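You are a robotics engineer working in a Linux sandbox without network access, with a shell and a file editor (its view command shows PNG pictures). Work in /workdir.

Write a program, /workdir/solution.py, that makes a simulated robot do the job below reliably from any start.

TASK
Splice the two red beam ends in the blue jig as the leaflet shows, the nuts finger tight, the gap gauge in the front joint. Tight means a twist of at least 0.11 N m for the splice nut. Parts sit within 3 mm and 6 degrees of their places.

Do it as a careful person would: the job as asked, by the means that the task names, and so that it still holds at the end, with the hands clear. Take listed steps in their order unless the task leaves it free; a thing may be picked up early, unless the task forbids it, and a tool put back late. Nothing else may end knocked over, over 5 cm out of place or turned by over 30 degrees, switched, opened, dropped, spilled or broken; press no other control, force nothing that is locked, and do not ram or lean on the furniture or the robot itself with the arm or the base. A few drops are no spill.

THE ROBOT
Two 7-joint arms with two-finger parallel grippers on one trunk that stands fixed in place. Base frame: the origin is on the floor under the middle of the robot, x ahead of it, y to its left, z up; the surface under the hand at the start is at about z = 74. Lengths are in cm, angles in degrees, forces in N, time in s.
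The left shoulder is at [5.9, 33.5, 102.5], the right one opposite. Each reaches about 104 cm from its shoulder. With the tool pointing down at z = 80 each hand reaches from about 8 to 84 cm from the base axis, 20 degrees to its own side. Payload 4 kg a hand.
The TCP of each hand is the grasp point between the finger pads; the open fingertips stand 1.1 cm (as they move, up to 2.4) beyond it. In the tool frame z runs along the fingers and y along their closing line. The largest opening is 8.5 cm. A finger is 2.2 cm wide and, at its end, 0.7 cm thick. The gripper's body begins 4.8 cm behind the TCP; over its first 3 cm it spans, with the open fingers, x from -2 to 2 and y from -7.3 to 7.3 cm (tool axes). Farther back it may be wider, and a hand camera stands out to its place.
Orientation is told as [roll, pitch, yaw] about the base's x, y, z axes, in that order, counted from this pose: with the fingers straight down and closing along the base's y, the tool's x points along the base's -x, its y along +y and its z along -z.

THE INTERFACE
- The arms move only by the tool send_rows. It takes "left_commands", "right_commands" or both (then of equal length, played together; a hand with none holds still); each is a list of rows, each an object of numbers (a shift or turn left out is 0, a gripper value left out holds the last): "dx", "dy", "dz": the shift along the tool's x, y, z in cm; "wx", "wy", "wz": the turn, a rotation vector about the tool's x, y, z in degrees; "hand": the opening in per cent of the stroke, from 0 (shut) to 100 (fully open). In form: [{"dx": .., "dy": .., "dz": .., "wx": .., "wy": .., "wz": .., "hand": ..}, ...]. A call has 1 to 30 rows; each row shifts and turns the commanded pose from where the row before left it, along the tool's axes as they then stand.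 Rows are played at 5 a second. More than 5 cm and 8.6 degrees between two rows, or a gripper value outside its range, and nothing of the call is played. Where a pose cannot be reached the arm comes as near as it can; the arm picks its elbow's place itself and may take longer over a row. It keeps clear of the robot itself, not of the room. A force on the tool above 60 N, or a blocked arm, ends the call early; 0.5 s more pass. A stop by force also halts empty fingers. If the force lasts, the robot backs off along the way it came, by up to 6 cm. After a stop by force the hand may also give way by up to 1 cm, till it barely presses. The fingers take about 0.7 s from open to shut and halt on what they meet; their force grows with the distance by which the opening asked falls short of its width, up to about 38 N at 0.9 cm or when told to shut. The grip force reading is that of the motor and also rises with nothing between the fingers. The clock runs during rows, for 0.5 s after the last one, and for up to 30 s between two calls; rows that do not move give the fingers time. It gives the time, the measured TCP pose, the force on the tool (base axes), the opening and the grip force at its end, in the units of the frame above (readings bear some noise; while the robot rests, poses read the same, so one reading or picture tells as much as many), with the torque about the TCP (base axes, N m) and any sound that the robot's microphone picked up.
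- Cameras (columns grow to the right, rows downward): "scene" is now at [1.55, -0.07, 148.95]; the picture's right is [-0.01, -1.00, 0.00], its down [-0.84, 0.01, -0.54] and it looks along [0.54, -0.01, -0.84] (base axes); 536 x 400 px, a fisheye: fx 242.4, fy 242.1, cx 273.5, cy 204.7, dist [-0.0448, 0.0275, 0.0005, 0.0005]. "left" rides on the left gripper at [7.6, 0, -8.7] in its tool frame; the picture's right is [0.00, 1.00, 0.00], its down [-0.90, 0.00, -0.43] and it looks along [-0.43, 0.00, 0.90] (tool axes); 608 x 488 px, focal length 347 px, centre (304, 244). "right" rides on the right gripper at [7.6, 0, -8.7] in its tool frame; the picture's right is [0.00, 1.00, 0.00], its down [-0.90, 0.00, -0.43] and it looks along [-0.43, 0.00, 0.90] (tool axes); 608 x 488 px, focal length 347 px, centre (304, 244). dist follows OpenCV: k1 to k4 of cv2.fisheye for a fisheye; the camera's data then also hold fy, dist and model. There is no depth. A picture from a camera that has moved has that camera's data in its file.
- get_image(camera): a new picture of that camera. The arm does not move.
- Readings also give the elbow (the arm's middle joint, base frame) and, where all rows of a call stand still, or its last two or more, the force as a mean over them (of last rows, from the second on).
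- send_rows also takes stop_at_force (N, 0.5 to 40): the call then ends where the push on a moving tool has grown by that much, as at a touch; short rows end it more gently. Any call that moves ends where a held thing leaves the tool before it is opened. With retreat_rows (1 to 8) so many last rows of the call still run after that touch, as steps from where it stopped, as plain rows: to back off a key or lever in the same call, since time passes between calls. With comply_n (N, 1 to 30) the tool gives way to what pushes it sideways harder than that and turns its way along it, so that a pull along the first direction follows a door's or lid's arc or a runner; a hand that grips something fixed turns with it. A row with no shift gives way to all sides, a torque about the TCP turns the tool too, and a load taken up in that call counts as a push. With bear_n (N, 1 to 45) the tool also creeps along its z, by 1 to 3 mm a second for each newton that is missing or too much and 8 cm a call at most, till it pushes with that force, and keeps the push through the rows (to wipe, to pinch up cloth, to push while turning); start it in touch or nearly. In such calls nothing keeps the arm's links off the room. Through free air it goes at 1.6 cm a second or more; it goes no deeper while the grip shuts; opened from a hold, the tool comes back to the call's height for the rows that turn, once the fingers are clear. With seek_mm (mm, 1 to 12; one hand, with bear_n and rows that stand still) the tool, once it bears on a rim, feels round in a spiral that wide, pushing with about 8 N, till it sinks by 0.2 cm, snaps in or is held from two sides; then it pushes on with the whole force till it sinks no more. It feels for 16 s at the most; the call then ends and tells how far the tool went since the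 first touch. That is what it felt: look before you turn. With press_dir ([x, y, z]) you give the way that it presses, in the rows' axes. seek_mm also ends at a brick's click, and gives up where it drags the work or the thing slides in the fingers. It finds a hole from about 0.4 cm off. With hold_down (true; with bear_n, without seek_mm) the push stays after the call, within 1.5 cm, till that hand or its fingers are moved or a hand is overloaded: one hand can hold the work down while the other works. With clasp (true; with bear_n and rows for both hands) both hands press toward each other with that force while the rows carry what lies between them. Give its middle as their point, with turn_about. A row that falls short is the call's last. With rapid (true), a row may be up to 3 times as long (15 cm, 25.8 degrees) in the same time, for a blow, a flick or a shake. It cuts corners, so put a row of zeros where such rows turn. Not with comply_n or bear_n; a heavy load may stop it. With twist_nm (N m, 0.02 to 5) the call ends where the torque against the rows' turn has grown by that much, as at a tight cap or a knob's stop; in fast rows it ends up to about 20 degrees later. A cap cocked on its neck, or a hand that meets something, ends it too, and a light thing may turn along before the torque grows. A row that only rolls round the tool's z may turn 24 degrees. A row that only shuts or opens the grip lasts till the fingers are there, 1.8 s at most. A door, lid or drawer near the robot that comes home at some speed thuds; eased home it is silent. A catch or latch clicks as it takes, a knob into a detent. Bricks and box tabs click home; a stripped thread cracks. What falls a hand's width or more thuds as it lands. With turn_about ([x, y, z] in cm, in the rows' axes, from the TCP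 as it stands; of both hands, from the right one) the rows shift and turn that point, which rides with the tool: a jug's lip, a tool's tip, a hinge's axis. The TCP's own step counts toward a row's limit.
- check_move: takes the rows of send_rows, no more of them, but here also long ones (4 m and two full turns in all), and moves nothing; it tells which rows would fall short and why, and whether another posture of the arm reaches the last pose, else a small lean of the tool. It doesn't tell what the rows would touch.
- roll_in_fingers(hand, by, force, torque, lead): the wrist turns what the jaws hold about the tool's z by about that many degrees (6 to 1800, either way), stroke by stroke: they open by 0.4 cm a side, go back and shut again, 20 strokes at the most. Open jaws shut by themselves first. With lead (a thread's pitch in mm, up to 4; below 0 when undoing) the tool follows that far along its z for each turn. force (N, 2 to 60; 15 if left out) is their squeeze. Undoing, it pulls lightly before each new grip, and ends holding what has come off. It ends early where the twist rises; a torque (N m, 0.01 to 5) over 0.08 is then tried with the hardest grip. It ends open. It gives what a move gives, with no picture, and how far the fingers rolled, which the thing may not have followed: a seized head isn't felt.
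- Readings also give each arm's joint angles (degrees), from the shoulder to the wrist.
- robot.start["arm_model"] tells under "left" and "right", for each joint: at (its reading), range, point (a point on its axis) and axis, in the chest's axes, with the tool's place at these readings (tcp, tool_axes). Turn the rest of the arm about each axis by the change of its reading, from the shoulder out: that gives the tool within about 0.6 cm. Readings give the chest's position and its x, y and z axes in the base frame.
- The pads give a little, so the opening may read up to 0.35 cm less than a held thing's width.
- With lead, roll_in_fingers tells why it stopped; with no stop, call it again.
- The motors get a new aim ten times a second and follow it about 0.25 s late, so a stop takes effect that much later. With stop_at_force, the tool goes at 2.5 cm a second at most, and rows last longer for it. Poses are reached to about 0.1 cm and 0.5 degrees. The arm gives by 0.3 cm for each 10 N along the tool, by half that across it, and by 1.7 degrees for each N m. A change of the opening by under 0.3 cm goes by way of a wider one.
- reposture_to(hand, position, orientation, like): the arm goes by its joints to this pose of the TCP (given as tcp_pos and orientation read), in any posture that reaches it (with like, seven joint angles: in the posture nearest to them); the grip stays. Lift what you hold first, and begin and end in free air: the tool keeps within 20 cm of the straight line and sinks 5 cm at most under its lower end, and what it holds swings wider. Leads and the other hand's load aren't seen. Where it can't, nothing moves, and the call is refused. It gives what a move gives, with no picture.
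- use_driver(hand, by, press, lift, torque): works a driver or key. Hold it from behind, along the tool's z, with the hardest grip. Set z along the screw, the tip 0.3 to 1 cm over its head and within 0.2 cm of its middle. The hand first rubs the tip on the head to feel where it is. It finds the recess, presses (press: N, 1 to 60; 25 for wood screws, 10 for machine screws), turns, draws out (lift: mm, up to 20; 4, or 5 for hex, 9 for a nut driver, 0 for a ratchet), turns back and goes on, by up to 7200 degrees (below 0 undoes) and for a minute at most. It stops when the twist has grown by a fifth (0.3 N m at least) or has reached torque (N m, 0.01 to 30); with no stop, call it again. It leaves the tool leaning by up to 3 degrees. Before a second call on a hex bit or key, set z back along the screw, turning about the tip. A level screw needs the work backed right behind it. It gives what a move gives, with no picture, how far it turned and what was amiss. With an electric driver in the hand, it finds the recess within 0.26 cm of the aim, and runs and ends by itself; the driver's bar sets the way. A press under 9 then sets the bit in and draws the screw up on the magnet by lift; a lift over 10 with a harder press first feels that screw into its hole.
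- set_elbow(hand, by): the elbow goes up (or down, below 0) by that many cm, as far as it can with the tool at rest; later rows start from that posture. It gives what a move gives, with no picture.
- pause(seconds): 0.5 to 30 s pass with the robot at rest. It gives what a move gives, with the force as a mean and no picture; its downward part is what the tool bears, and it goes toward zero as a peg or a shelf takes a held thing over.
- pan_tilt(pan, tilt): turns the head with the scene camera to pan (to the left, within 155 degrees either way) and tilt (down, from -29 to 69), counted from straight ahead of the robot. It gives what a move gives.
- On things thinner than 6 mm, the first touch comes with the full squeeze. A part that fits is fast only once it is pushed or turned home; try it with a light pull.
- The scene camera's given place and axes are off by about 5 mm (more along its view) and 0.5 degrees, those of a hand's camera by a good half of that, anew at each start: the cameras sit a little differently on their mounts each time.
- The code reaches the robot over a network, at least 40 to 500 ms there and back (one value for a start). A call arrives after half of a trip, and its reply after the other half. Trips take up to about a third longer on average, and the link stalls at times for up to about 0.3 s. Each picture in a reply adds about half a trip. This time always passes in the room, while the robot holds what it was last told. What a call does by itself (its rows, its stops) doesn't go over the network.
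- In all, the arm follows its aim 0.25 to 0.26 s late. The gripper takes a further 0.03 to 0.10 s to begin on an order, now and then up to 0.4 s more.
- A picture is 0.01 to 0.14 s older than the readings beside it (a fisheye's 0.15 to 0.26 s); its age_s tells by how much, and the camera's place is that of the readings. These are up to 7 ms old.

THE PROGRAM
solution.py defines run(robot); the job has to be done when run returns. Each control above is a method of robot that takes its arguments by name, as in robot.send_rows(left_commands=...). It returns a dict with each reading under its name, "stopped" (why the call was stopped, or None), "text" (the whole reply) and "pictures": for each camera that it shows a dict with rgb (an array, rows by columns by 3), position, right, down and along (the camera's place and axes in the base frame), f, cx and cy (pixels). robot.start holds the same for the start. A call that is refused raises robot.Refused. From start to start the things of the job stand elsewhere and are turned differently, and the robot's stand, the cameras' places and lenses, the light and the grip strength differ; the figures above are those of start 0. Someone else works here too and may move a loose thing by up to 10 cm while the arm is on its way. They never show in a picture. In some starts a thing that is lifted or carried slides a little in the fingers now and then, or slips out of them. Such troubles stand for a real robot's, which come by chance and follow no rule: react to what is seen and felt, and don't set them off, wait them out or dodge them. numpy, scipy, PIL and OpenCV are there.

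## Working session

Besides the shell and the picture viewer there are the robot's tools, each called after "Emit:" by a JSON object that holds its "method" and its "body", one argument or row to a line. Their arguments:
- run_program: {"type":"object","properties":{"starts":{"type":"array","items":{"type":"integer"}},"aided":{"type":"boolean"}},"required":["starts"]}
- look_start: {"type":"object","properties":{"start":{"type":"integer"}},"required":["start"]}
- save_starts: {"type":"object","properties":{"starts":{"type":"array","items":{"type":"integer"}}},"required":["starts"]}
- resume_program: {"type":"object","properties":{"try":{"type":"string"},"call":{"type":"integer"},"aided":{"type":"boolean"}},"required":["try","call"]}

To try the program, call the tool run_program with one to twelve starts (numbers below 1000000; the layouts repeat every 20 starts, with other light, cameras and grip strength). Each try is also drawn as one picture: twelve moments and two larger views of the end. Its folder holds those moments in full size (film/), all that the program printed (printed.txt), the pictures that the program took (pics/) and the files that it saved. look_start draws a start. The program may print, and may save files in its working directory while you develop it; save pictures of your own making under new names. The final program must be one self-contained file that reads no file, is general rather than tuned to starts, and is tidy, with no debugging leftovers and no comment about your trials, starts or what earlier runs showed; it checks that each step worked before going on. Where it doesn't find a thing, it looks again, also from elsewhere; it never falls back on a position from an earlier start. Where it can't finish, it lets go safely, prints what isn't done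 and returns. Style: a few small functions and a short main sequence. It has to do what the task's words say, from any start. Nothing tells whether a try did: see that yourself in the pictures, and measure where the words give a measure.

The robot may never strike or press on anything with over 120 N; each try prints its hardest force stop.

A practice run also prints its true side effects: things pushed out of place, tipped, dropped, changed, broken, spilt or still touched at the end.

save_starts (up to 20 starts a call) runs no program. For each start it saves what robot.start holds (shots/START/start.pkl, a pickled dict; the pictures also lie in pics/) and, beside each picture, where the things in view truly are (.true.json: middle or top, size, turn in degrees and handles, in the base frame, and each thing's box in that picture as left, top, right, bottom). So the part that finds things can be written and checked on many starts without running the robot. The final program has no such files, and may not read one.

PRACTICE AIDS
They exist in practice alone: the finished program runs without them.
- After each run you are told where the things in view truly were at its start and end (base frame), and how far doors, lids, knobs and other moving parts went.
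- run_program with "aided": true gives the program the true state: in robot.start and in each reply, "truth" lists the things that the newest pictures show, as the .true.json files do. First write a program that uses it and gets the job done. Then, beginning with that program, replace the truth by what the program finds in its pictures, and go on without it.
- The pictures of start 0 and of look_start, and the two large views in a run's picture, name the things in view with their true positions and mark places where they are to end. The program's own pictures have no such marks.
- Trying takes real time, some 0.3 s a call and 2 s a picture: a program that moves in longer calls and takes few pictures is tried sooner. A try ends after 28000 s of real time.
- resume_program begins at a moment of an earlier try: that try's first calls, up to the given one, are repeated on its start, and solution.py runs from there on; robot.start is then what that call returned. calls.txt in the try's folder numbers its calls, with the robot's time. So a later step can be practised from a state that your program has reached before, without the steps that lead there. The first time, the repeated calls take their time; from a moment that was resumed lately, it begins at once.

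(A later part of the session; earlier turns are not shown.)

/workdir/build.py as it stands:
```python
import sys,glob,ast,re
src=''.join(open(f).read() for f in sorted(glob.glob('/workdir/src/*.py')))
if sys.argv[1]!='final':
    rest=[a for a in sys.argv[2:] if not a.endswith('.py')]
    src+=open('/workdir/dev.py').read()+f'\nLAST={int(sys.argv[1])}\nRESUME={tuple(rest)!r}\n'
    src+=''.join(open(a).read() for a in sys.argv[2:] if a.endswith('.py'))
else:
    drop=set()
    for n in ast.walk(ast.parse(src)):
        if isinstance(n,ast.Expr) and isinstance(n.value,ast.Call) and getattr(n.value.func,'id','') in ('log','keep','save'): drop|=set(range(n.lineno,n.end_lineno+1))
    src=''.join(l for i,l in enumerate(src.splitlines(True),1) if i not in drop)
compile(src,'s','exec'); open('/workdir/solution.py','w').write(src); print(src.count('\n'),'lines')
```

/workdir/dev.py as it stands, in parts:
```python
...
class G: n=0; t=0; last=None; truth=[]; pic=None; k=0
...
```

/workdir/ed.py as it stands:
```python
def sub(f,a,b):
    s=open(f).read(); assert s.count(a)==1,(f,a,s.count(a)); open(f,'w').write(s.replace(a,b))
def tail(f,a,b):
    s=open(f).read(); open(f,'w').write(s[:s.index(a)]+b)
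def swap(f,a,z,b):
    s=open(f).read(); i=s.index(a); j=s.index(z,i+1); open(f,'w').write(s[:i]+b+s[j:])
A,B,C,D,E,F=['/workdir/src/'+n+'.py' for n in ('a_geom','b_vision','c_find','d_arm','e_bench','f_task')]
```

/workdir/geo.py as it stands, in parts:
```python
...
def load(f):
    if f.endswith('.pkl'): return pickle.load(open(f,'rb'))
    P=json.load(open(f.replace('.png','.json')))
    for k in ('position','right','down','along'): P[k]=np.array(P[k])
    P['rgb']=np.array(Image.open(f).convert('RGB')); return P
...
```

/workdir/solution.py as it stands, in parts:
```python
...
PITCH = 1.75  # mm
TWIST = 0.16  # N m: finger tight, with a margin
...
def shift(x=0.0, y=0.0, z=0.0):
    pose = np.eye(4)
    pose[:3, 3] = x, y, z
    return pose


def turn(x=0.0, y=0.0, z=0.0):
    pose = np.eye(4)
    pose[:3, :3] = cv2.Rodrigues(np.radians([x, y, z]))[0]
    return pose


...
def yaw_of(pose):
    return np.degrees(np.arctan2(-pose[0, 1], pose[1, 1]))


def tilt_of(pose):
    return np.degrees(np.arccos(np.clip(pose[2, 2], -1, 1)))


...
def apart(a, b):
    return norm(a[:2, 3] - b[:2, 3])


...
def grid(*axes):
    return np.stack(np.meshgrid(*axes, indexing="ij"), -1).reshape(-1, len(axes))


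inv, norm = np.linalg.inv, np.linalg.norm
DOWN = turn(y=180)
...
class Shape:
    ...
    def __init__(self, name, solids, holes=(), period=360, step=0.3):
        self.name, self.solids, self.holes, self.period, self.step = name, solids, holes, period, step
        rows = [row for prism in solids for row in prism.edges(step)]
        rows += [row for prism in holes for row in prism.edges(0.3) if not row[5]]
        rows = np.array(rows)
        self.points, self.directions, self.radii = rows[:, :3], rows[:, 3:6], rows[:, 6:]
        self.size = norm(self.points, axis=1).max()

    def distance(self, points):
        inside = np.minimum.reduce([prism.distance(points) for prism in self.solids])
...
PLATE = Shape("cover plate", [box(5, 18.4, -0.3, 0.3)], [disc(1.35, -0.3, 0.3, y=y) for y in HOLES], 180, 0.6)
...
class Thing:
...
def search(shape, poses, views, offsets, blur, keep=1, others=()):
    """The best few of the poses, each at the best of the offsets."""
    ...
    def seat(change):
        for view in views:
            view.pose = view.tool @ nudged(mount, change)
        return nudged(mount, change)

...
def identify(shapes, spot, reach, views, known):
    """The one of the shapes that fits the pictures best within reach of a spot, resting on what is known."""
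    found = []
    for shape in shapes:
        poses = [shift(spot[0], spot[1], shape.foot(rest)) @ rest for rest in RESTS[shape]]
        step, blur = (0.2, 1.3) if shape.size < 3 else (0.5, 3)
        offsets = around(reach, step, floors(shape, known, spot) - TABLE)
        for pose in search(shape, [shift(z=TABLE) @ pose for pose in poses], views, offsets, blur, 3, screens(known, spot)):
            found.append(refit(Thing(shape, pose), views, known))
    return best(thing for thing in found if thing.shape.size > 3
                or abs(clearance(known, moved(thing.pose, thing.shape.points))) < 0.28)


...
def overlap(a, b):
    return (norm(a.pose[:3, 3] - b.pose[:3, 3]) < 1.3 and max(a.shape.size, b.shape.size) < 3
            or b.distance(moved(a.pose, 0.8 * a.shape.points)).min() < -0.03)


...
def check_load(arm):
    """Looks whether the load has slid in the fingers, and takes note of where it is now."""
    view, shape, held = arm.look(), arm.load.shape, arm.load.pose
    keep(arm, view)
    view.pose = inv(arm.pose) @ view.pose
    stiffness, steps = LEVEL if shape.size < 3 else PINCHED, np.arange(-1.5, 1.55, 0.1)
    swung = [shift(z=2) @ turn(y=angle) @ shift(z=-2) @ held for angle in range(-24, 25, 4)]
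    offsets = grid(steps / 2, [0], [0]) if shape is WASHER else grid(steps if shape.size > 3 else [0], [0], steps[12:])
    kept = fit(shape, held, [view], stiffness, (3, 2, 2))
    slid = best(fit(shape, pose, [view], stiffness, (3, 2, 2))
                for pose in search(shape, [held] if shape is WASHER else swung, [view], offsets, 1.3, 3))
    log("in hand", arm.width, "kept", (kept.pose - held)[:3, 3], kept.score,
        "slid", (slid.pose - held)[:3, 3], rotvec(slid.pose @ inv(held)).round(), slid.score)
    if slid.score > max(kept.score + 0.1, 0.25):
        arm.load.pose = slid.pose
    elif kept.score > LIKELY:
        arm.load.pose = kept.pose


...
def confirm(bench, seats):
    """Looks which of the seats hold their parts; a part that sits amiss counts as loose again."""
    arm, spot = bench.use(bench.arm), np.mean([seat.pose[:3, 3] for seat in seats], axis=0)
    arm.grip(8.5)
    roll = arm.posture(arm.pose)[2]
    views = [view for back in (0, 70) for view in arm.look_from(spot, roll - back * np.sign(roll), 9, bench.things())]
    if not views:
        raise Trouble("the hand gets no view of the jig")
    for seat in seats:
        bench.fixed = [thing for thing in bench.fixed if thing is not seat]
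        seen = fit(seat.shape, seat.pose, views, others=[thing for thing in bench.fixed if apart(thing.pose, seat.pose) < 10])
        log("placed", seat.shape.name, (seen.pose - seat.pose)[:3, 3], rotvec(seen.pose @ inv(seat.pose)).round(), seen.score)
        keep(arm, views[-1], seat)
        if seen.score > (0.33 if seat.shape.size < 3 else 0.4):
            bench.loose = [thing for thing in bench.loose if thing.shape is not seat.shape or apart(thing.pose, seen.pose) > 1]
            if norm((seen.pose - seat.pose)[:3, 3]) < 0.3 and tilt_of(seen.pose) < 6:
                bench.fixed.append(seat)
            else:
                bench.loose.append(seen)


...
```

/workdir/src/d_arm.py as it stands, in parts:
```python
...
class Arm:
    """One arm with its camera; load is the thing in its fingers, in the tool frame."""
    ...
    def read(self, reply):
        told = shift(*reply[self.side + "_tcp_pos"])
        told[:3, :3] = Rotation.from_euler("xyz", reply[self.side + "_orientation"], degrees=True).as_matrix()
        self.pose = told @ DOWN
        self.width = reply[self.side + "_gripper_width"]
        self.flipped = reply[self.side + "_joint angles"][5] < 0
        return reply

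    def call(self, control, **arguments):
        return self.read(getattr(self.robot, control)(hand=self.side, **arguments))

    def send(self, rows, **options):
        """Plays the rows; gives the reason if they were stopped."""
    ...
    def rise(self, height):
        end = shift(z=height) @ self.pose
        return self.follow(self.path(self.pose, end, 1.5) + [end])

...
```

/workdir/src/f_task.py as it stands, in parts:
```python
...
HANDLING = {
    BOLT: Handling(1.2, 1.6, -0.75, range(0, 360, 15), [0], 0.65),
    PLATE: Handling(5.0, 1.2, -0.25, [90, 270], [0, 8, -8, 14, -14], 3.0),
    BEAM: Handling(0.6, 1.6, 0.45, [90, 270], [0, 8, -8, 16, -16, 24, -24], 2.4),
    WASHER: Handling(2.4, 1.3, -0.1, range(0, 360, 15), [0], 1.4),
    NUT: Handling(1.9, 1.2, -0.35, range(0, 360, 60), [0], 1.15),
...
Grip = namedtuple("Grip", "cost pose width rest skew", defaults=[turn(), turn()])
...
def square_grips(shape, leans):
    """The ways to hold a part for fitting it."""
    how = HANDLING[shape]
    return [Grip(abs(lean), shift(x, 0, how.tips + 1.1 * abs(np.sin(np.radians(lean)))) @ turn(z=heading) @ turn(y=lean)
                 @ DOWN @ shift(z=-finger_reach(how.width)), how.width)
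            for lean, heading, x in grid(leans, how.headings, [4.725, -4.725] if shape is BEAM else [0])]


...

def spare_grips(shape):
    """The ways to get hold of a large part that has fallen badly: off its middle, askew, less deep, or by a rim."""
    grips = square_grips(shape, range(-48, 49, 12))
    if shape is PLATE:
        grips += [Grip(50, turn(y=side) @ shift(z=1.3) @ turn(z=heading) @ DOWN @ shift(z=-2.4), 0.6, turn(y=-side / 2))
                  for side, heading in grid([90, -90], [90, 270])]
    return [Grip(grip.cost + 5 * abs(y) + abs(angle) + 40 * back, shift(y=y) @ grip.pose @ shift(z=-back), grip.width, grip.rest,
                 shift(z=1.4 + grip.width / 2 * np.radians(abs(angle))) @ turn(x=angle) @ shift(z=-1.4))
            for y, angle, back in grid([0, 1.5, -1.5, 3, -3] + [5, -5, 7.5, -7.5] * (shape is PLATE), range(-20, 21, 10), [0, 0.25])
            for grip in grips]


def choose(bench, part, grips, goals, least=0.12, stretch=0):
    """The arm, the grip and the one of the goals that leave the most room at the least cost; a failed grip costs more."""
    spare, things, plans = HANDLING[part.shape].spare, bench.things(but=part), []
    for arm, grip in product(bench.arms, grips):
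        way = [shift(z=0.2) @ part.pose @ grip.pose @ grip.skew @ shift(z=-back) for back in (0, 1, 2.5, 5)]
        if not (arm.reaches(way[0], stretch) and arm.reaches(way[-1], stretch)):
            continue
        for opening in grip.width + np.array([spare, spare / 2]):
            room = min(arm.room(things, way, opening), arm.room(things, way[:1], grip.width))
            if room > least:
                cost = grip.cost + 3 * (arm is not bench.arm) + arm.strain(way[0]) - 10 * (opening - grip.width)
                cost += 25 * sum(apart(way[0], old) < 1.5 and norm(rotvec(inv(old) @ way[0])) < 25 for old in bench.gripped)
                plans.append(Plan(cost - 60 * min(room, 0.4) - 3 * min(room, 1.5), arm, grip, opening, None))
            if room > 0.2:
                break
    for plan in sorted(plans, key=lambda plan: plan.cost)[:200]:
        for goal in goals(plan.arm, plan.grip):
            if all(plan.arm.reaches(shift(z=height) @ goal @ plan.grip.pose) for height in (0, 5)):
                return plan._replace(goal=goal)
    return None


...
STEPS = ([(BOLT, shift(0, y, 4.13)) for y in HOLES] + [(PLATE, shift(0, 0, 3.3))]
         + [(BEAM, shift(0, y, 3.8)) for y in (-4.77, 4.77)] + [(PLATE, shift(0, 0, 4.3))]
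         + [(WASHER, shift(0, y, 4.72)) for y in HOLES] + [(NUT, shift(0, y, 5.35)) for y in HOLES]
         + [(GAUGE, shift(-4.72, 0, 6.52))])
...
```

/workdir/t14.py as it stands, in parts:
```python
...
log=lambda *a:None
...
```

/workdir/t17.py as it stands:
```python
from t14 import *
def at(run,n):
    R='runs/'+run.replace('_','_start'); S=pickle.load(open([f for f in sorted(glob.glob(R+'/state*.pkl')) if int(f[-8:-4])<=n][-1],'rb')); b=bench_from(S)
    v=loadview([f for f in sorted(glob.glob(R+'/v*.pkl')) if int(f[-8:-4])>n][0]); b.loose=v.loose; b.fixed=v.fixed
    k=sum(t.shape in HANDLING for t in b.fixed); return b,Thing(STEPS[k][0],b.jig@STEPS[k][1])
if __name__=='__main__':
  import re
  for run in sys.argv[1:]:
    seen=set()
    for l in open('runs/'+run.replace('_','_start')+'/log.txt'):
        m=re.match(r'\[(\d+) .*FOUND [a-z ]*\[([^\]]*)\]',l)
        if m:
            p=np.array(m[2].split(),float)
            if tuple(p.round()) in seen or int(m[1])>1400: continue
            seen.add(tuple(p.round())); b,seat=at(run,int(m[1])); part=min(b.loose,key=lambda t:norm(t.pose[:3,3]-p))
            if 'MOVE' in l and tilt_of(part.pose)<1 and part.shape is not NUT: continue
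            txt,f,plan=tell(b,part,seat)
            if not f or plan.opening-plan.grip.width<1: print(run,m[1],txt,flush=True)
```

```bash
cd /workdir && python - <<'E'
import glob,re,numpy as np
rows=[]
for f in sorted(glob.glob('/workdir/runs/01[59]*/log.txt')):
    R={int(b.split()[0]):b for b in open(f.replace('log.txt','replies.txt')).read().split('## ')[1:]}
    for blk in open(f).read().split('FOUND ')[1:]:
        if blk.startswith('washer') and ' fit ' in blk.split('\n')[0] and 'gripped' in blk:
            p=np.array(re.search(r'\[([^\]]*)\]',blk)[1].split(),float); n=int(re.search(r'\[(\d+) \d+s\] gripped',blk)[1]); side=re.search(r"\('(\w+)'",blk)[1]
            if p[2]>75.3: continue
            g=lambda n,k: np.array(eval(re.search(side+'_'+k+': (.*)',R[n])[1]))
            tr=re.search(r'\[(\d+) \d+s\] TROUBLE (.{22})',blk); ih=re.search(r'truth-believed \[([^\]]*)\] yaw \S+ tilt (\d+)',blk)
            rows.append((round(g(n,'tcp_pos')[2]-p[2]-2.3,2),round(g(n-1,'tcp_pos')[2]-p[2]-2.3,2),float(g(n,'gripper_width')),float(g(n,'gripper_force')),float(g(n,'contact_force')[2]),float(g(n+1,'gripper_width')),ih and (ih[1].split()[2],ih[2]),tr and (int(tr[1])-n,tr[2][4:])))
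for r in sorted(rows,key=lambda r:r[0]): print(*[x for x in r if x is not None],end=' | ')
E
```

```text
-0.04 -0.13 2.26 7.2 1.4 2.26 ('0.01', '0') | -0.04 -0.15 2.39 15.1 2.2 2.39 ('0.03', '0') | -0.04 -0.15 2.35 9.5 1.9 2.35 ('-0.01', '0') | -0.04 -0.13 2.27 16.8 2.6 2.27 ('-0.02', '0') | -0.04 -0.14 2.31 16.7 2.3 2.31 ('-0.04', '0') | -0.03 -0.12 2.39 11.4 3.0 2.39 ('0.03', '0') | -0.03 -0.15 2.34 14.7 2.5 2.34 ('-0.03', '1') | -0.03 -0.14 2.42 15.5 2.5 2.42 ('-0.03', '1') | -0.03 -0.14 2.27 9.3 2.7 2.27 ('-0.04', '0') | -0.03 -0.12 2.28 16.1 2.4 2.28 ('-0.05', '0') | -0.03 -0.13 2.37 18.4 2.5 2.37 ('0.05', '0') | -0.03 -0.14 2.26 18.0 2.6 2.26 ('0.01', '0') | -0.03 -0.14 2.41 13.2 3.0 2.41 ('-0.03', '1') | -0.03 -0.14 2.26 8.2 2.8 2.26 ('-0.02', '0') | -0.03 -0.14 2.37 18.4 2.0 2.37 ('0.02', '1') | -0.03 -0.12 2.32 10.2 3.2 2.32 ('0.03', '0') (8, 'washer slipped out') | -0.02 -0.13 2.34 14.4 2.5 2.34 (2, 'washer slipped out') | -0.02 -0.13 2.29 11.8 2.9 2.29 ('0.', '0') | -0.02 -0.14 2.26 8.4 2.6 2.26 ('0.04', '0') | -0.02 -0.15 2.33 16.8 3.2 2.0 (1, 'washer slipped out') | -0.02 -0.11 2.29 7.2 2.5 2.29 ('0.06', '1') | -0.01 -0.14 2.4 13.8 3.2 1.9 (1, 'washer slipped out') | -0.01 -0.15 2.39 13.4 1.7 2.39 ('-0.02', '180') | -0.01 -0.14 2.38 14.8 2.1 2.38 ('0.04', '1') | -0.01 -0.13 2.27 12.8 2.0 2.27 ('0.07', '1') | -0.01 -0.12 2.36 18.7 3.4 2.36 (2, 'washer slipped out') | -0.01 -0.14 2.34 13.1 3.2 2.34 ('0.01', '0') | -0.01 -0.14 2.28 10.6 3.1 2.28 ('0.05', '0') | -0.01 -0.12 2.37 18.4 2.1 1.84 (1, 'washer slipped out') | -0.01 -0.13 2.28 6.6 3.2 2.28 ('0.05', '0') | -0.01 -0.14 2.28 16.7 2.3 2.28 ('-0.04', '0') | -0.01 -0.15 2.4 13.3 2.9 2.4 ('-0.01', '1') | -0.0 -0.14 2.28 8.9 3.2 2.28 ('0.06', '0') | -0.0 -0.14 2.4 14.4 2.7 2.4 ('-0.01', '1') | -0.0 -0.15 2.39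 14.1 3.3 2.39 ('-0.04', '1') (6, 'washer slipped out') | -0.0 -0.12 2.41 11.1 3.3 2.41 ('-0.04', '1') | -0.0 -0.12 2.4 17.2 2.6 2.4 ('-0.01', '0') | -0.0 -0.14 2.37 18.2 3.0 1.92 (1, 'washer slipped out') | -0.0 -0.12 2.39 19.4 6.6 2.39 ('0.04', '180') | -0.0 -0.11 2.39 14.1 2.2 2.39 ('-0.03', '1') (10, 'washer slipped out') | 0.01 -0.15 2.41 14.1 2.4 2.39 ('0.02', '0') (8, 'washer slipped out') | 0.01 -0.14 2.26 15.5 4.0 2.26 ('-0.01', '1') | 0.01 -0.15 2.39 21.2 7.8 2.37 ('-0.01', '0') (10, 'washer slipped out') | 0.01 -0.14 2.39 18.4 2.2 2.39 ('0.03', '0') | 0.02 -0.12 2.38 19.7 5.3 2.33 (2, 'washer slipped out') | 0.04 -0.1 2.31 10.5 3.6 1.87 (1, 'washer slipped out') | 0.04 -0.14 2.41 18.3 1.9 2.41 ('0.04', '0') (7, 'washer slipped out') | 0.22 0.22 1.96 0.1 1.1 2.98 (0, 'fingers missed the') | 0.22 -0.12 2.05 8.4 8.7 3.08 (0, 'fingers missed the') | 0.23 0.21 2.0 0.0 1.0 3.0 (0, 'fingers missed the') | 0.25 -0.13 1.92 0.6 0.8 2.95 (0, 'fingers missed the') | 
```

```bash
cd /workdir && python - <<'E'
from ed import *
import re
sub(F,"if seen.score > (0.33 if seat.shape.size < 3 else 0.4):","least, slant = (0.33, 10) if seat.shape.size < 3 else (0.4, 6)\n        if seen.score > least:")
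sub(F,"tilt_of(seen.pose) < 6:","tilt_of(seen.pose) < slant:")
for f in (A,B,C,D,E,F):
    s=open(f).read()
    s=s.replace('max(a.shape.size, b.shape.size) < 3','a.shape.small and b.shape.small')
    s=s.replace('steps if shape.size > 3 else [0]','[0] if shape.small else steps').replace('thing.shape.size > 3','not thing.shape.small')
    s=re.sub(r'shape\.size < 3\b','shape.small',s); s=re.sub(r'\bSMALL\b','FASTENERS',s)
    open(f,'w').write(s)
sub(A,"        self.size = norm(self.points, axis=1).max()\n","        self.size = norm(self.points, axis=1).max()\n        self.small = self.size < 3\n")
E
export OMP_NUM_THREADS=1 OPENBLAS_NUM_THREADS=1; timeout 500 python mc.py "[4,7,4,7,5,6]" "[11,19,32]" > tmp/x.txt 2>&1 & timeout 500 python mc.py "[4,7,4,7,5,6]" "[35,48,60]" | sed 's/  */ /g'; wait; cat tmp/x.txt; python build.py final; python -m pyflakes solution.py 2>&1 | head; awk 'length>130{print FILENAME": "FNR": "length}' solution.py; python - <<'E'
import ast,re
s=open('/workdir/solution.py').read()
names=set()
for n in ast.walk(ast.parse(s)):
    if isinstance(n,(ast.FunctionDef,ast.ClassDef)): names.add(n.name)
    if isinstance(n,ast.Name) and isinstance(n.ctx,ast.Store): names.add(n.id)
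    if isinstance(n,ast.Attribute) and isinstance(n.ctx,ast.Store): names.add(n.attr)
    if isinstance(n,ast.arg): names.add(n.arg)
print([n for n in names if len(re.findall(r'\b'+n+r'\b',s))<2])
print(sum(len(l)>120 for l in s.split('\n')))
E
```

```text
35 25 4 [-2.6 10.2 2.7] yaw -9 cover plate [57.35 15.21 76.65] tilt 30 MOVE left cost 1 lean 35 slant 12 yaw -95 w 5.0/6.2 at [-2.94 0. 2.95] rest 0 22s
48 25 4 [-2.9 8.5 2.9] yaw 153 cover plate [57.1 13.51 76.85] tilt 27 MOVE left cost -11 lean 27 slant 0 yaw -120 w 5.0/6.2 at [-3. 0. 1.85] rest 0 21s
60 25 7 [-2.9 15.8 0.3] yaw 99 cover plate [57.13 20.83 74.3 ] tilt 0 MOVE left cost 11 lean 0 slant 0 yaw -171 w 5.0/6.2 at [ 7.5 -0. 1.85] rest 0 19s
11 25 4 [-2.9  5.8  2.7] yaw 0 cover plate [57.07 10.75 76.66] tilt 36 MOVE left cost 31 lean 42 slant 24 yaw -90 w 5.0/6.2 at [-6.77  0.    5.33] rest 0 26s
19 35 4 [ 3.2 -4.2  2.7] yaw -5 cover plate [ 68.24 -14.17  76.66] tilt 35 MOVE right cost 50 lean 55 slant 90 yaw 86 w 0.6/1.8 at [-7.5  0.   3.7] rest 45 6s
32 t5 4 [-3.5  7.1  2.5] yaw 171 cover plate [56.49 12.08 76.54] tilt 32 MOVE right cost 4 lean 32 slant 0 yaw -98 w 5.0/6.2 at [-7.5   0.    1.85] rest 2 22s
1239 lines
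python3.13: No module named pyflakes
solution.py: 880: 131
solution.py: 956: 132
[]
17
```

```bash
cd /workdir && python - <<'E'
from ed import *
swap(F,"def spare_grips","def choose",'''def spare_grips(shape):
    """The ways to get hold of a large part that has fallen badly: off its middle, askew, less deep, or by a rim."""
    middle, places, grips = square_grips(shape, range(-48, 49, 12)), [0, 1.5, -1.5, 3, -3], []
    if shape is PLATE:
        places += [5, -5, 7.5, -7.5]
        middle += [Grip(50, turn(y=side) @ turn(z=heading) @ DOWN @ shift(z=-3.7), 0.6, turn(y=-side / 2))
                   for side, heading in grid([90, -90], [90, 270])]
    for grip, (y, angle, back) in product(middle, grid(places, range(-20, 21, 10), [0, 0.25])):
        skew = shift(z=1.4 + grip.width / 2 * np.radians(abs(angle))) @ turn(x=angle) @ shift(z=-1.4)
        cost = grip.cost + y * y + abs(angle) + 40 * back
        grips.append(grip._replace(cost=cost, pose=shift(y=y) @ grip.pose @ shift(z=-back), skew=skew))
    return grips


''')
E
cat > inject.py <<'E'

STEPS[14:]=[]
_follow=Arm.follow
def follow(arm,poses,**o):
    if not hasattr(G,'rng'):
        G.rng=np.random.default_rng(int(abs(arm.robot.start['left_tcp_pos'][0]*1000+arm.robot.start['left_contact_force'][0]*77))+1)
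        G.drops={G.rng.choice([2,3]),G.rng.choice([4,7]),*G.rng.choice([8,9,10,11],2,replace=False),12,13}
    k=sum(t.shape in HANDLING for t in G.b.fixed); by=[f.name for f in traceback.extract_stack()[-3:-1]]
    if arm.load and k in G.drops and by==['insert','travel'] and arm.load.shape is STEPS[k][0]:
        G.drops.remove(k); d=G.rng.uniform(1,12); n=1+int(np.argmin([abs(apart(p,poses[-1])-d) for p in poses])); _follow(arm,poses[:n])
        log('INJECT',arm.load.shape.name,n,len(poses),(inv(G.b.jig)@arm.pose@arm.load.pose)[:3,3],yaw_of(inv(G.b.jig)@arm.pose@arm.load.pose))
        arm.read(arm.robot.send_rows(**{arm.side+'_commands':[{'hand':(arm.width+.5)/8.5*100},{},{},{'hand':0},{}]}))
        arm.send([{}])
        poses=poses[n-1:]
    return _follow(arm,poses,**o)
Arm.follow=follow
def tighten(arm,goal):
    arm.load=None; arm.call("roll_in_fingers",by=720,force=15,lead=PITCH,torque=TWIST); arm.rise(5)
_save=save
def save(b):
    _save(b)
    if G.n>1400: raise StopIteration
E
python build.py 99 inject.py
```

```text
1341 lines
```

Emit:
{"method": "run_program", "body": {
  "starts": [20,22,25,27,29,35],
  "aided": true
}}

```text
start 20: the program ran to its end; ended at 1941 s after 1024 calls; force stops 0; side effects: none; picture: runs/020_start20/film.png
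truly, at the start (base frame, cm): splice bolt middle [56.4, -4.1, 76.9], turned 151.0 degrees; splice washer middle [55.8, -22.2, 74.9], turned -76.0 degrees; splice bolt middle [41.8, -22.8, 75.9], turned 109.0 degrees; splice washer middle [48.7, -26.0, 75.7], turned -90.0 degrees; splice bolt middle [74.1, -26.6, 75.9], turned 39.0 degrees; splice washer middle [55.2, -29.8, 74.9], turned -60.0 degrees; splice bolt middle [56.9, -9.9, 76.9], turned 75.0 degrees; splice washer middle [48.7, -36.0, 75.7], turned -90.0 degrees; cover plate middle [44.0, 27.0, 76.3], turned -90.0 degrees; beam end middle [71.0, 39.1, 76.7], turned -65.0 degrees; cover plate middle [53.0, 27.0, 76.3], turned -90.0 degrees; beam end middle [68.8, 21.5, 76.7], turned -113.0 degrees; gap gauge middle [43.9, -11.6, 75.4], turned -155.0 degrees; splice nut middle [54.7, -16.4, 75.0], turned 159.0 degrees; splice nut middle [60.1, -30.0, 75.3], turned -98.0 degrees; splice nut middle [59.7, -35.5, 75.3], turned -68.0 degrees
truly, at the end (base frame, cm): splice bolt middle [60.0, 2.4, 78.1], turned 86.0 degrees; splice bolt middle [60.0, -2.4, 78.1], turned 91.0 degrees; splice bolt middle [60.0, -7.0, 78.1], turned 30.0 degrees; splice bolt middle [60.0, 7.1, 78.1], turned 150.0 degrees; beam end middle [60.0, -4.7, 77.8], turned -90.0 degrees; cover plate middle [60.0, 0.0, 78.3], turned 90.0 degrees; beam end middle [60.1, 4.7, 77.8], turned 90.0 degrees; gap gauge middle [43.9, -11.6, 75.4], turned -155.0 degrees; splice nut middle [60.0, 2.4, 81.0], turned -30.0 degrees
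Mishap: the bolt slipped out of the fingers.
Mishap: the cover plate slipped out of the fingers.
Mishap: the washer slipped out of the fingers.
Mishap: the washer slipped out of the fingers.
Mishap: the nut slipped out of the fingers.
Mishap: the nut slipped out of the fingers.
Mishap: the nut slipped out of the fingers.
Mishap: the nut slipped out of the fingers.
The splice is complete.

start 22: the program ran to its end; ended at 1941 s after 1015 calls; force stops 0; side effects: none; picture: runs/020_start22/film.png
truly, at the start (base frame, cm): splice bolt middle [44.7, -3.2, 75.9], turned -160.0 degrees; splice washer middle [48.7, -16.0, 75.7], turned -90.0 degrees; splice bolt middle [59.0, -25.0, 76.7], turned -169.0 degrees; splice washer middle [48.7, -21.0, 75.7], turned -90.0 degrees; splice bolt middle [70.5, -13.2, 75.9], turned -83.0 degrees; splice washer middle [48.7, -26.0, 75.7], turned -90.0 degrees; splice bolt middle [49.6, -39.1, 75.9], turned 18.0 degrees; splice washer middle [48.2, -31.0, 75.7], turned -88.0 degrees; cover plate middle [44.0, 32.0, 76.3], turned -90.0 degrees; beam end middle [68.7, 37.6, 76.7], turned -169.0 degrees; cover plate middle [53.0, 32.0, 76.3], turned -90.0 degrees; beam end middle [66.8, 24.9, 76.7], turned -90.0 degrees; gap gauge middle [50.2, 17.4, 75.4], turned 89.0 degrees; splice nut middle [60.5, -15.2, 75.3], turned -162.0 degrees; splice nut middle [56.0, -19.4, 75.3], turned -100.0 degrees; splice nut middle [52.8, -23.6, 75.3], turned -61.0 degrees
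truly, at the end (base frame, cm): splice bolt middle [60.0, 12.1, 78.1], turned -92.0 degrees; splice bolt middle [60.0, 7.4, 78.1], turned -153.0 degrees; splice washer middle [60.0, 2.5, 78.7], turned 3.0 degrees; splice bolt middle [60.0, 2.6, 78.1], turned -91.0 degrees; splice washer middle [60.1, 7.4, 78.7], turned 38.0 degrees; splice washer middle [60.1, 12.1, 78.7], turned 86.0 degrees; cover plate middle [60.0, 5.1, 78.3], turned -90.0 degrees; beam end middle [60.0, 9.8, 77.8], turned -90.0 degrees; cover plate middle [60.0, 5.0, 77.3], turned 89.0 degrees; beam end middle [60.0, 0.2, 77.8], turned 90.0 degrees; gap gauge middle [50.2, 17.4, 75.4], turned 89.0 degrees; splice nut middle [60.0, 12.1, 80.0], turned 32.0 degrees
Mishap: the bolt slipped out of the fingers.
Mishap: the cover plate slipped out of the fingers.
Mishap: the washer slipped out of the fingers.
Mishap: the washer slipped out of the fingers.
Mishap: the nut slipped out of the fingers.
Mishap: the nut slipped out of the fingers.
The splice is complete.

start 25: the program ran to its end; ended at 951 s after 566 calls; force stops 0; side effects: none; picture: runs/020_start25/film.png
truly, at the start (base frame, cm): splice bolt middle [40.9, -22.3, 75.9], turned -167.0 degrees; splice washer middle [48.3, -16.0, 75.7], turned -87.0 degrees; splice bolt middle [72.0, -7.6, 75.9], turned -169.0 degrees; splice washer middle [48.7, -21.0, 75.7], turned -90.0 degrees; splice bolt middle [70.5, 9.1, 75.9], turned -15.0 degrees; splice washer middle [48.7, -26.0, 75.7], turned -90.0 degrees; splice bolt middle [48.7, 1.4, 75.9], turned -175.0 degrees; splice washer middle [59.2, -17.3, 74.9], turned -106.0 degrees; cover plate middle [44.0, 32.0, 76.3], turned -90.0 degrees; beam end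 middle [74.7, 43.5, 76.7], turned 73.0 degrees; cover plate middle [53.0, 32.0, 76.3], turned -90.0 degrees; beam end middle [69.3, 27.8, 76.7], turned -73.0 degrees; gap gauge middle [45.1, 15.1, 75.4], turned -100.0 degrees; splice nut middle [44.4, -0.2, 74.5], turned -3.0 degrees; splice nut middle [53.5, -17.4, 75.3], turned 141.0 degrees; splice nut middle [56.9, -24.1, 75.3], turned 37.0 degrees
truly, at the end (base frame, cm): splice bolt middle [61.0, 10.9, 77.7], turned -151.0 degrees; splice bolt middle [60.0, 2.5, 78.1], turned -90.0 degrees; splice bolt middle [60.0, 7.5, 78.1], turned -150.0 degrees; splice bolt middle [60.0, -2.0, 78.1], turned 91.0 degrees; splice washer middle [59.2, -17.3, 74.9], turned -106.0 degrees; cover plate middle [57.1, 15.3, 77.1], turned 140.0 degrees; beam end middle [74.7, 43.5, 76.7], turned 73.0 degrees; cover plate middle [53.0, 32.0, 76.3], turned -90.0 degrees; beam end middle [69.3, 27.8, 76.7], turned -73.0 degrees; gap gauge middle [45.1, 15.1, 75.4], turned -100.0 degrees; splice nut middle [44.4, -0.2, 74.5], turned -3.0 degrees; splice nut middle [53.5, -17.4, 75.3], turned 141.0 degrees; splice nut middle [56.9, -24.1, 75.3], turned 37.0 degrees
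Mishap: the bolt slipped out of the fingers.
Mishap: the cover plate slipped out of the fingers.
No bolt is to be seen.
Not fitted: 1 x bolt, 2 x cover plate, 2 x beam end, 4 x washer, 2 x nut

start 27: the program ran to its end; ended at 2372 s after 1428 calls; force stops 0; side effects: none; picture: runs/020_start27/film.png
truly, at the start (base frame, cm): splice bolt middle [63.8, -52.1, 75.9], turned -93.0 degrees; splice washer middle [51.5, -25.9, 74.9], turned -84.0 degrees; splice bolt middle [42.3, -29.7, 75.9], turned 34.0 degrees; splice washer middle [48.7, -31.0, 75.7], turned -90.0 degrees; splice bolt middle [73.0, -24.8, 75.9], turned -76.0 degrees; splice washer middle [53.7, -39.2, 74.9], turned -107.0 degrees; splice bolt middle [41.7, -11.7, 75.9], turned -72.0 degrees; splice washer middle [48.7, -41.0, 75.7], turned -90.0 degrees; cover plate middle [44.0, 22.0, 76.3], turned -90.0 degrees; beam end middle [75.0, 27.6, 76.7], turned -10.0 degrees; cover plate middle [53.0, 22.0, 76.3], turned -90.0 degrees; beam end middle [69.5, 13.7, 76.7], turned -93.0 degrees; gap gauge middle [49.0, -9.0, 75.4], turned -75.0 degrees; splice nut middle [56.0, -22.7, 75.3], turned 86.0 degrees; splice nut middle [56.0, -29.4, 75.3], turned -47.0 degrees; splice nut middle [61.0, -35.0, 75.3], turned -52.0 degrees
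truly, at the end (base frame, cm): splice bolt middle [60.0, -12.0, 78.1], turned -30.0 degrees; splice bolt middle [60.0, -2.5, 78.1], turned 90.0 degrees; splice bolt middle [60.0, -7.5, 78.1], turned 151.0 degrees; splice bolt middle [60.0, 2.1, 78.1], turned -149.0 degrees; cover plate middle [60.1, -5.0, 77.3], turned -90.0 degrees; beam end middle [60.0, -9.7, 77.8], turned -90.0 degrees; cover plate middle [60.0, -5.0, 78.3], turned 90.0 degrees; beam end middle [60.0, -0.2, 77.8], turned 90.0 degrees; gap gauge middle [49.0, -9.0, 75.4], turned -75.0 degrees; splice nut middle [56.0, -22.7, 75.3], turned 85.0 degrees
Mishap: the bolt does not sit right.
Mishap: the cover plate slipped out of the fingers.
Mishap: the cover plate does not go into its place.
Mishap: the bolt does not go into its place.
Mishap: the washer slipped out of the fingers.
Mishap: the washer slipped out of the fingers.
Mishap: the nut slipped out of the fingers.
Not fitted: 2 x nut

start 29: the program ran to its end; ended at 1759 s after 1045 calls; force stops 0; side effects: none; picture: runs/020_start29/film.png
truly, at the start (base frame, cm): splice bolt middle [34.3, -9.2, 75.9], turned 94.0 degrees; splice washer middle [43.6, -19.0, 74.9], turned -107.0 degrees; splice bolt middle [62.5, -6.5, 75.9], turned -156.0 degrees; splice washer middle [38.7, -21.0, 75.7], turned -90.0 degrees; splice bolt middle [48.5, -40.2, 75.9], turned 86.0 degrees; splice washer middle [38.7, -26.0, 75.7], turned -90.0 degrees; splice bolt middle [36.0, -4.2, 75.9], turned 13.0 degrees; splice washer middle [38.7, -31.0, 75.7], turned -90.0 degrees; cover plate middle [34.0, 32.0, 76.3], turned -90.0 degrees; beam end middle [57.5, 42.9, 76.7], turned -113.0 degrees; cover plate middle [43.0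, 32.0, 76.3], turned -90.0 degrees; beam end middle [56.8, 28.5, 76.7], turned -77.0 degrees; gap gauge middle [31.0, -1.1, 75.4], turned 147.0 degrees; splice nut middle [44.1, -12.2, 75.3], turned 101.0 degrees; splice nut middle [48.3, -21.9, 75.3], turned -156.0 degrees; splice nut middle [49.5, -30.1, 75.3], turned -94.0 degrees
truly, at the end (base frame, cm): splice bolt middle [50.0, 2.5, 78.1], turned 91.0 degrees; splice washer middle [50.0, 2.6, 78.7], turned -90.0 degrees; splice washer middle [50.1, 12.1, 78.7], turned -126.0 degrees; splice bolt middle [50.0, 7.4, 78.1], turned 144.0 degrees; splice washer middle [50.0, 7.4, 78.7], turned -20.0 degrees; splice bolt middle [50.0, 12.0, 78.1], turned 27.0 degrees; cover plate middle [50.0, 5.0, 77.3], turned -90.0 degrees; beam end middle [50.0, 9.8, 77.8], turned -90.0 degrees; cover plate middle [50.1, 5.0, 78.3], turned -90.0 degrees; beam end middle [50.0, 0.3, 77.8], turned 90.0 degrees; gap gauge middle [31.0, -1.1, 75.4], turned 147.0 degrees; splice nut middle [50.0, 12.0, 80.0], turned -150.0 degrees
Mishap: the bolt slipped out of the fingers.
Mishap: the cover plate slipped out of the fingers.
Mishap: the cover plate slipped out of the fingers.
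Mishap: the cover plate slipped out of the fingers.
Mishap: the washer slipped out of the fingers.
Mishap: the washer slipped out of the fingers.
Mishap: the washer slipped out of the fingers.
Mishap: the nut slipped out of the fingers.
Mishap: the nut slipped out of the fingers.
The splice is complete.

start 35: the program ran to its end; ended at 2108 s after 1171 calls; force stops 0; side effects: none; picture: runs/020_start35/film.png
truly, at the start (base frame, cm): splice bolt middle [75.9, -10.6, 75.9], turned -43.0 degrees; splice washer middle [54.8, -31.2, 75.7], turned -99.0 degrees; splice bolt middle [76.1, -18.6, 75.9], turned -177.0 degrees; splice washer middle [60.6, -39.7, 74.9], turned -98.0 degrees; splice bolt middle [46.7, -39.3, 75.9], turned -21.0 degrees; splice washer middle [58.7, -47.2, 74.9], turned -89.0 degrees; splice bolt middle [73.1, -27.6, 75.9], turned -19.0 degrees; splice washer middle [53.7, -46.0, 75.7], turned -90.0 degrees; cover plate middle [49.0, 17.0, 76.3], turned -90.0 degrees; beam end middle [79.9, 25.0, 76.7], turned -23.0 degrees; cover plate middle [58.2, 17.0, 76.3], turned -89.0 degrees; beam end middle [72.3, 10.7, 76.7], turned -72.0 degrees; gap gauge middle [53.9, -8.0, 75.4], turned 30.0 degrees; splice nut middle [65.0, -32.7, 75.3], turned -125.0 degrees; splice nut middle [60.2, -35.1, 75.3], turned 19.0 degrees; splice nut middle [65.3, -40.8, 75.3], turned 15.0 degrees
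truly, at the end (base frame, cm): splice washer middle [65.0, -12.4, 78.7], turned -18.0 degrees; splice bolt middle [65.0, -12.5, 78.1], turned -151.0 degrees; splice washer middle [65.1, -2.9, 78.7], turned -77.0 degrees; splice bolt middle [65.0, -3.0, 78.1], turned 87.0 degrees; splice bolt middle [65.0, -7.6, 78.1], turned 27.0 degrees; splice washer middle [65.1, -7.5, 78.7], turned 32.0 degrees; beam end middle [65.0, -5.2, 77.8], turned -90.0 degrees; cover plate middle [65.0, -10.0, 78.3], turned 90.0 degrees; beam end middle [65.0, -14.8, 77.8], turned -90.0 degrees; gap gauge middle [53.7, -7.7, 75.4], turned 37.0 degrees
Mishap: the bolt slipped out of the fingers.
Mishap: the cover plate slipped out of the fingers.
Mishap: the washer slipped out of the fingers.
Mishap: the washer slipped out of the fingers.
Mishap: the fingers missed the washer.
Mishap: the washer slipped out of the fingers.
Mishap: the washer slipped out of the fingers.
Mishap: the nut slipped out of the fingers.
Mishap: the nut slipped out of the fingers.
The splice is complete.
```

```bash
cd /workdir && ls && wc -l src/*.py && cat ev.sh sec.sh && ls runs | tail -8
```

```text
base.py
build.py
cap.py
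col.py
dev.py
e1.py
ed.py
ev.sh
geo.py
inject.py
lay.py
mc.py
mont.py
off.py
old
pics
rep.sh
runs
sec.sh
shots
show.py
solution.py
src
start0
stats.py
t1.py
t10.py
t11.py
t12.py
t13.py
t14.py
t15.py
t16.py
t17.py
t18.py
t19.py
t2.py
t20.py
t3.py
t4.py
t5.py
t6.py
t7.py
t8.py
t9.py
t_cal.py
tab.py
tmp
v.py
x1.py
x2.py
x3.py
x4.py
  192 src/a_geom.py
  217 src/b_vision.py
  230 src/c_find.py
  145 src/d_arm.py
  113 src/e_bench.py
  361 src/f_task.py
 1258 total
#!/bin/bash
# ev.sh run from to
./sec.sh $1 $2 $3 140 | grep "INJECT\|TROUBLE\|FOUND\|SURVEY\|stopped" | sed 's/ out of the fingers//; s/there is no way to take hold of the/noway/'
#!/bin/bash
# sec.sh run from to
awk -v a=$2 -v b=$3 '{ if (match($0,/^\[[0-9]+ /)) n=substr($0,2,RLENGTH-2)+0; if (n>=a && n<=b) print }' runs/${1/_/_start}/log.txt | sed 's/ [0-9]*s\]/]/; s/  */ /g; s/\[ /[/g; s/\b0\.\([0-9]\)/.\1/g' | cut -c1-${4:-200}
019_start53
019_start56
020_start20
020_start22
020_start25
020_start27
020_start29
020_start35
```

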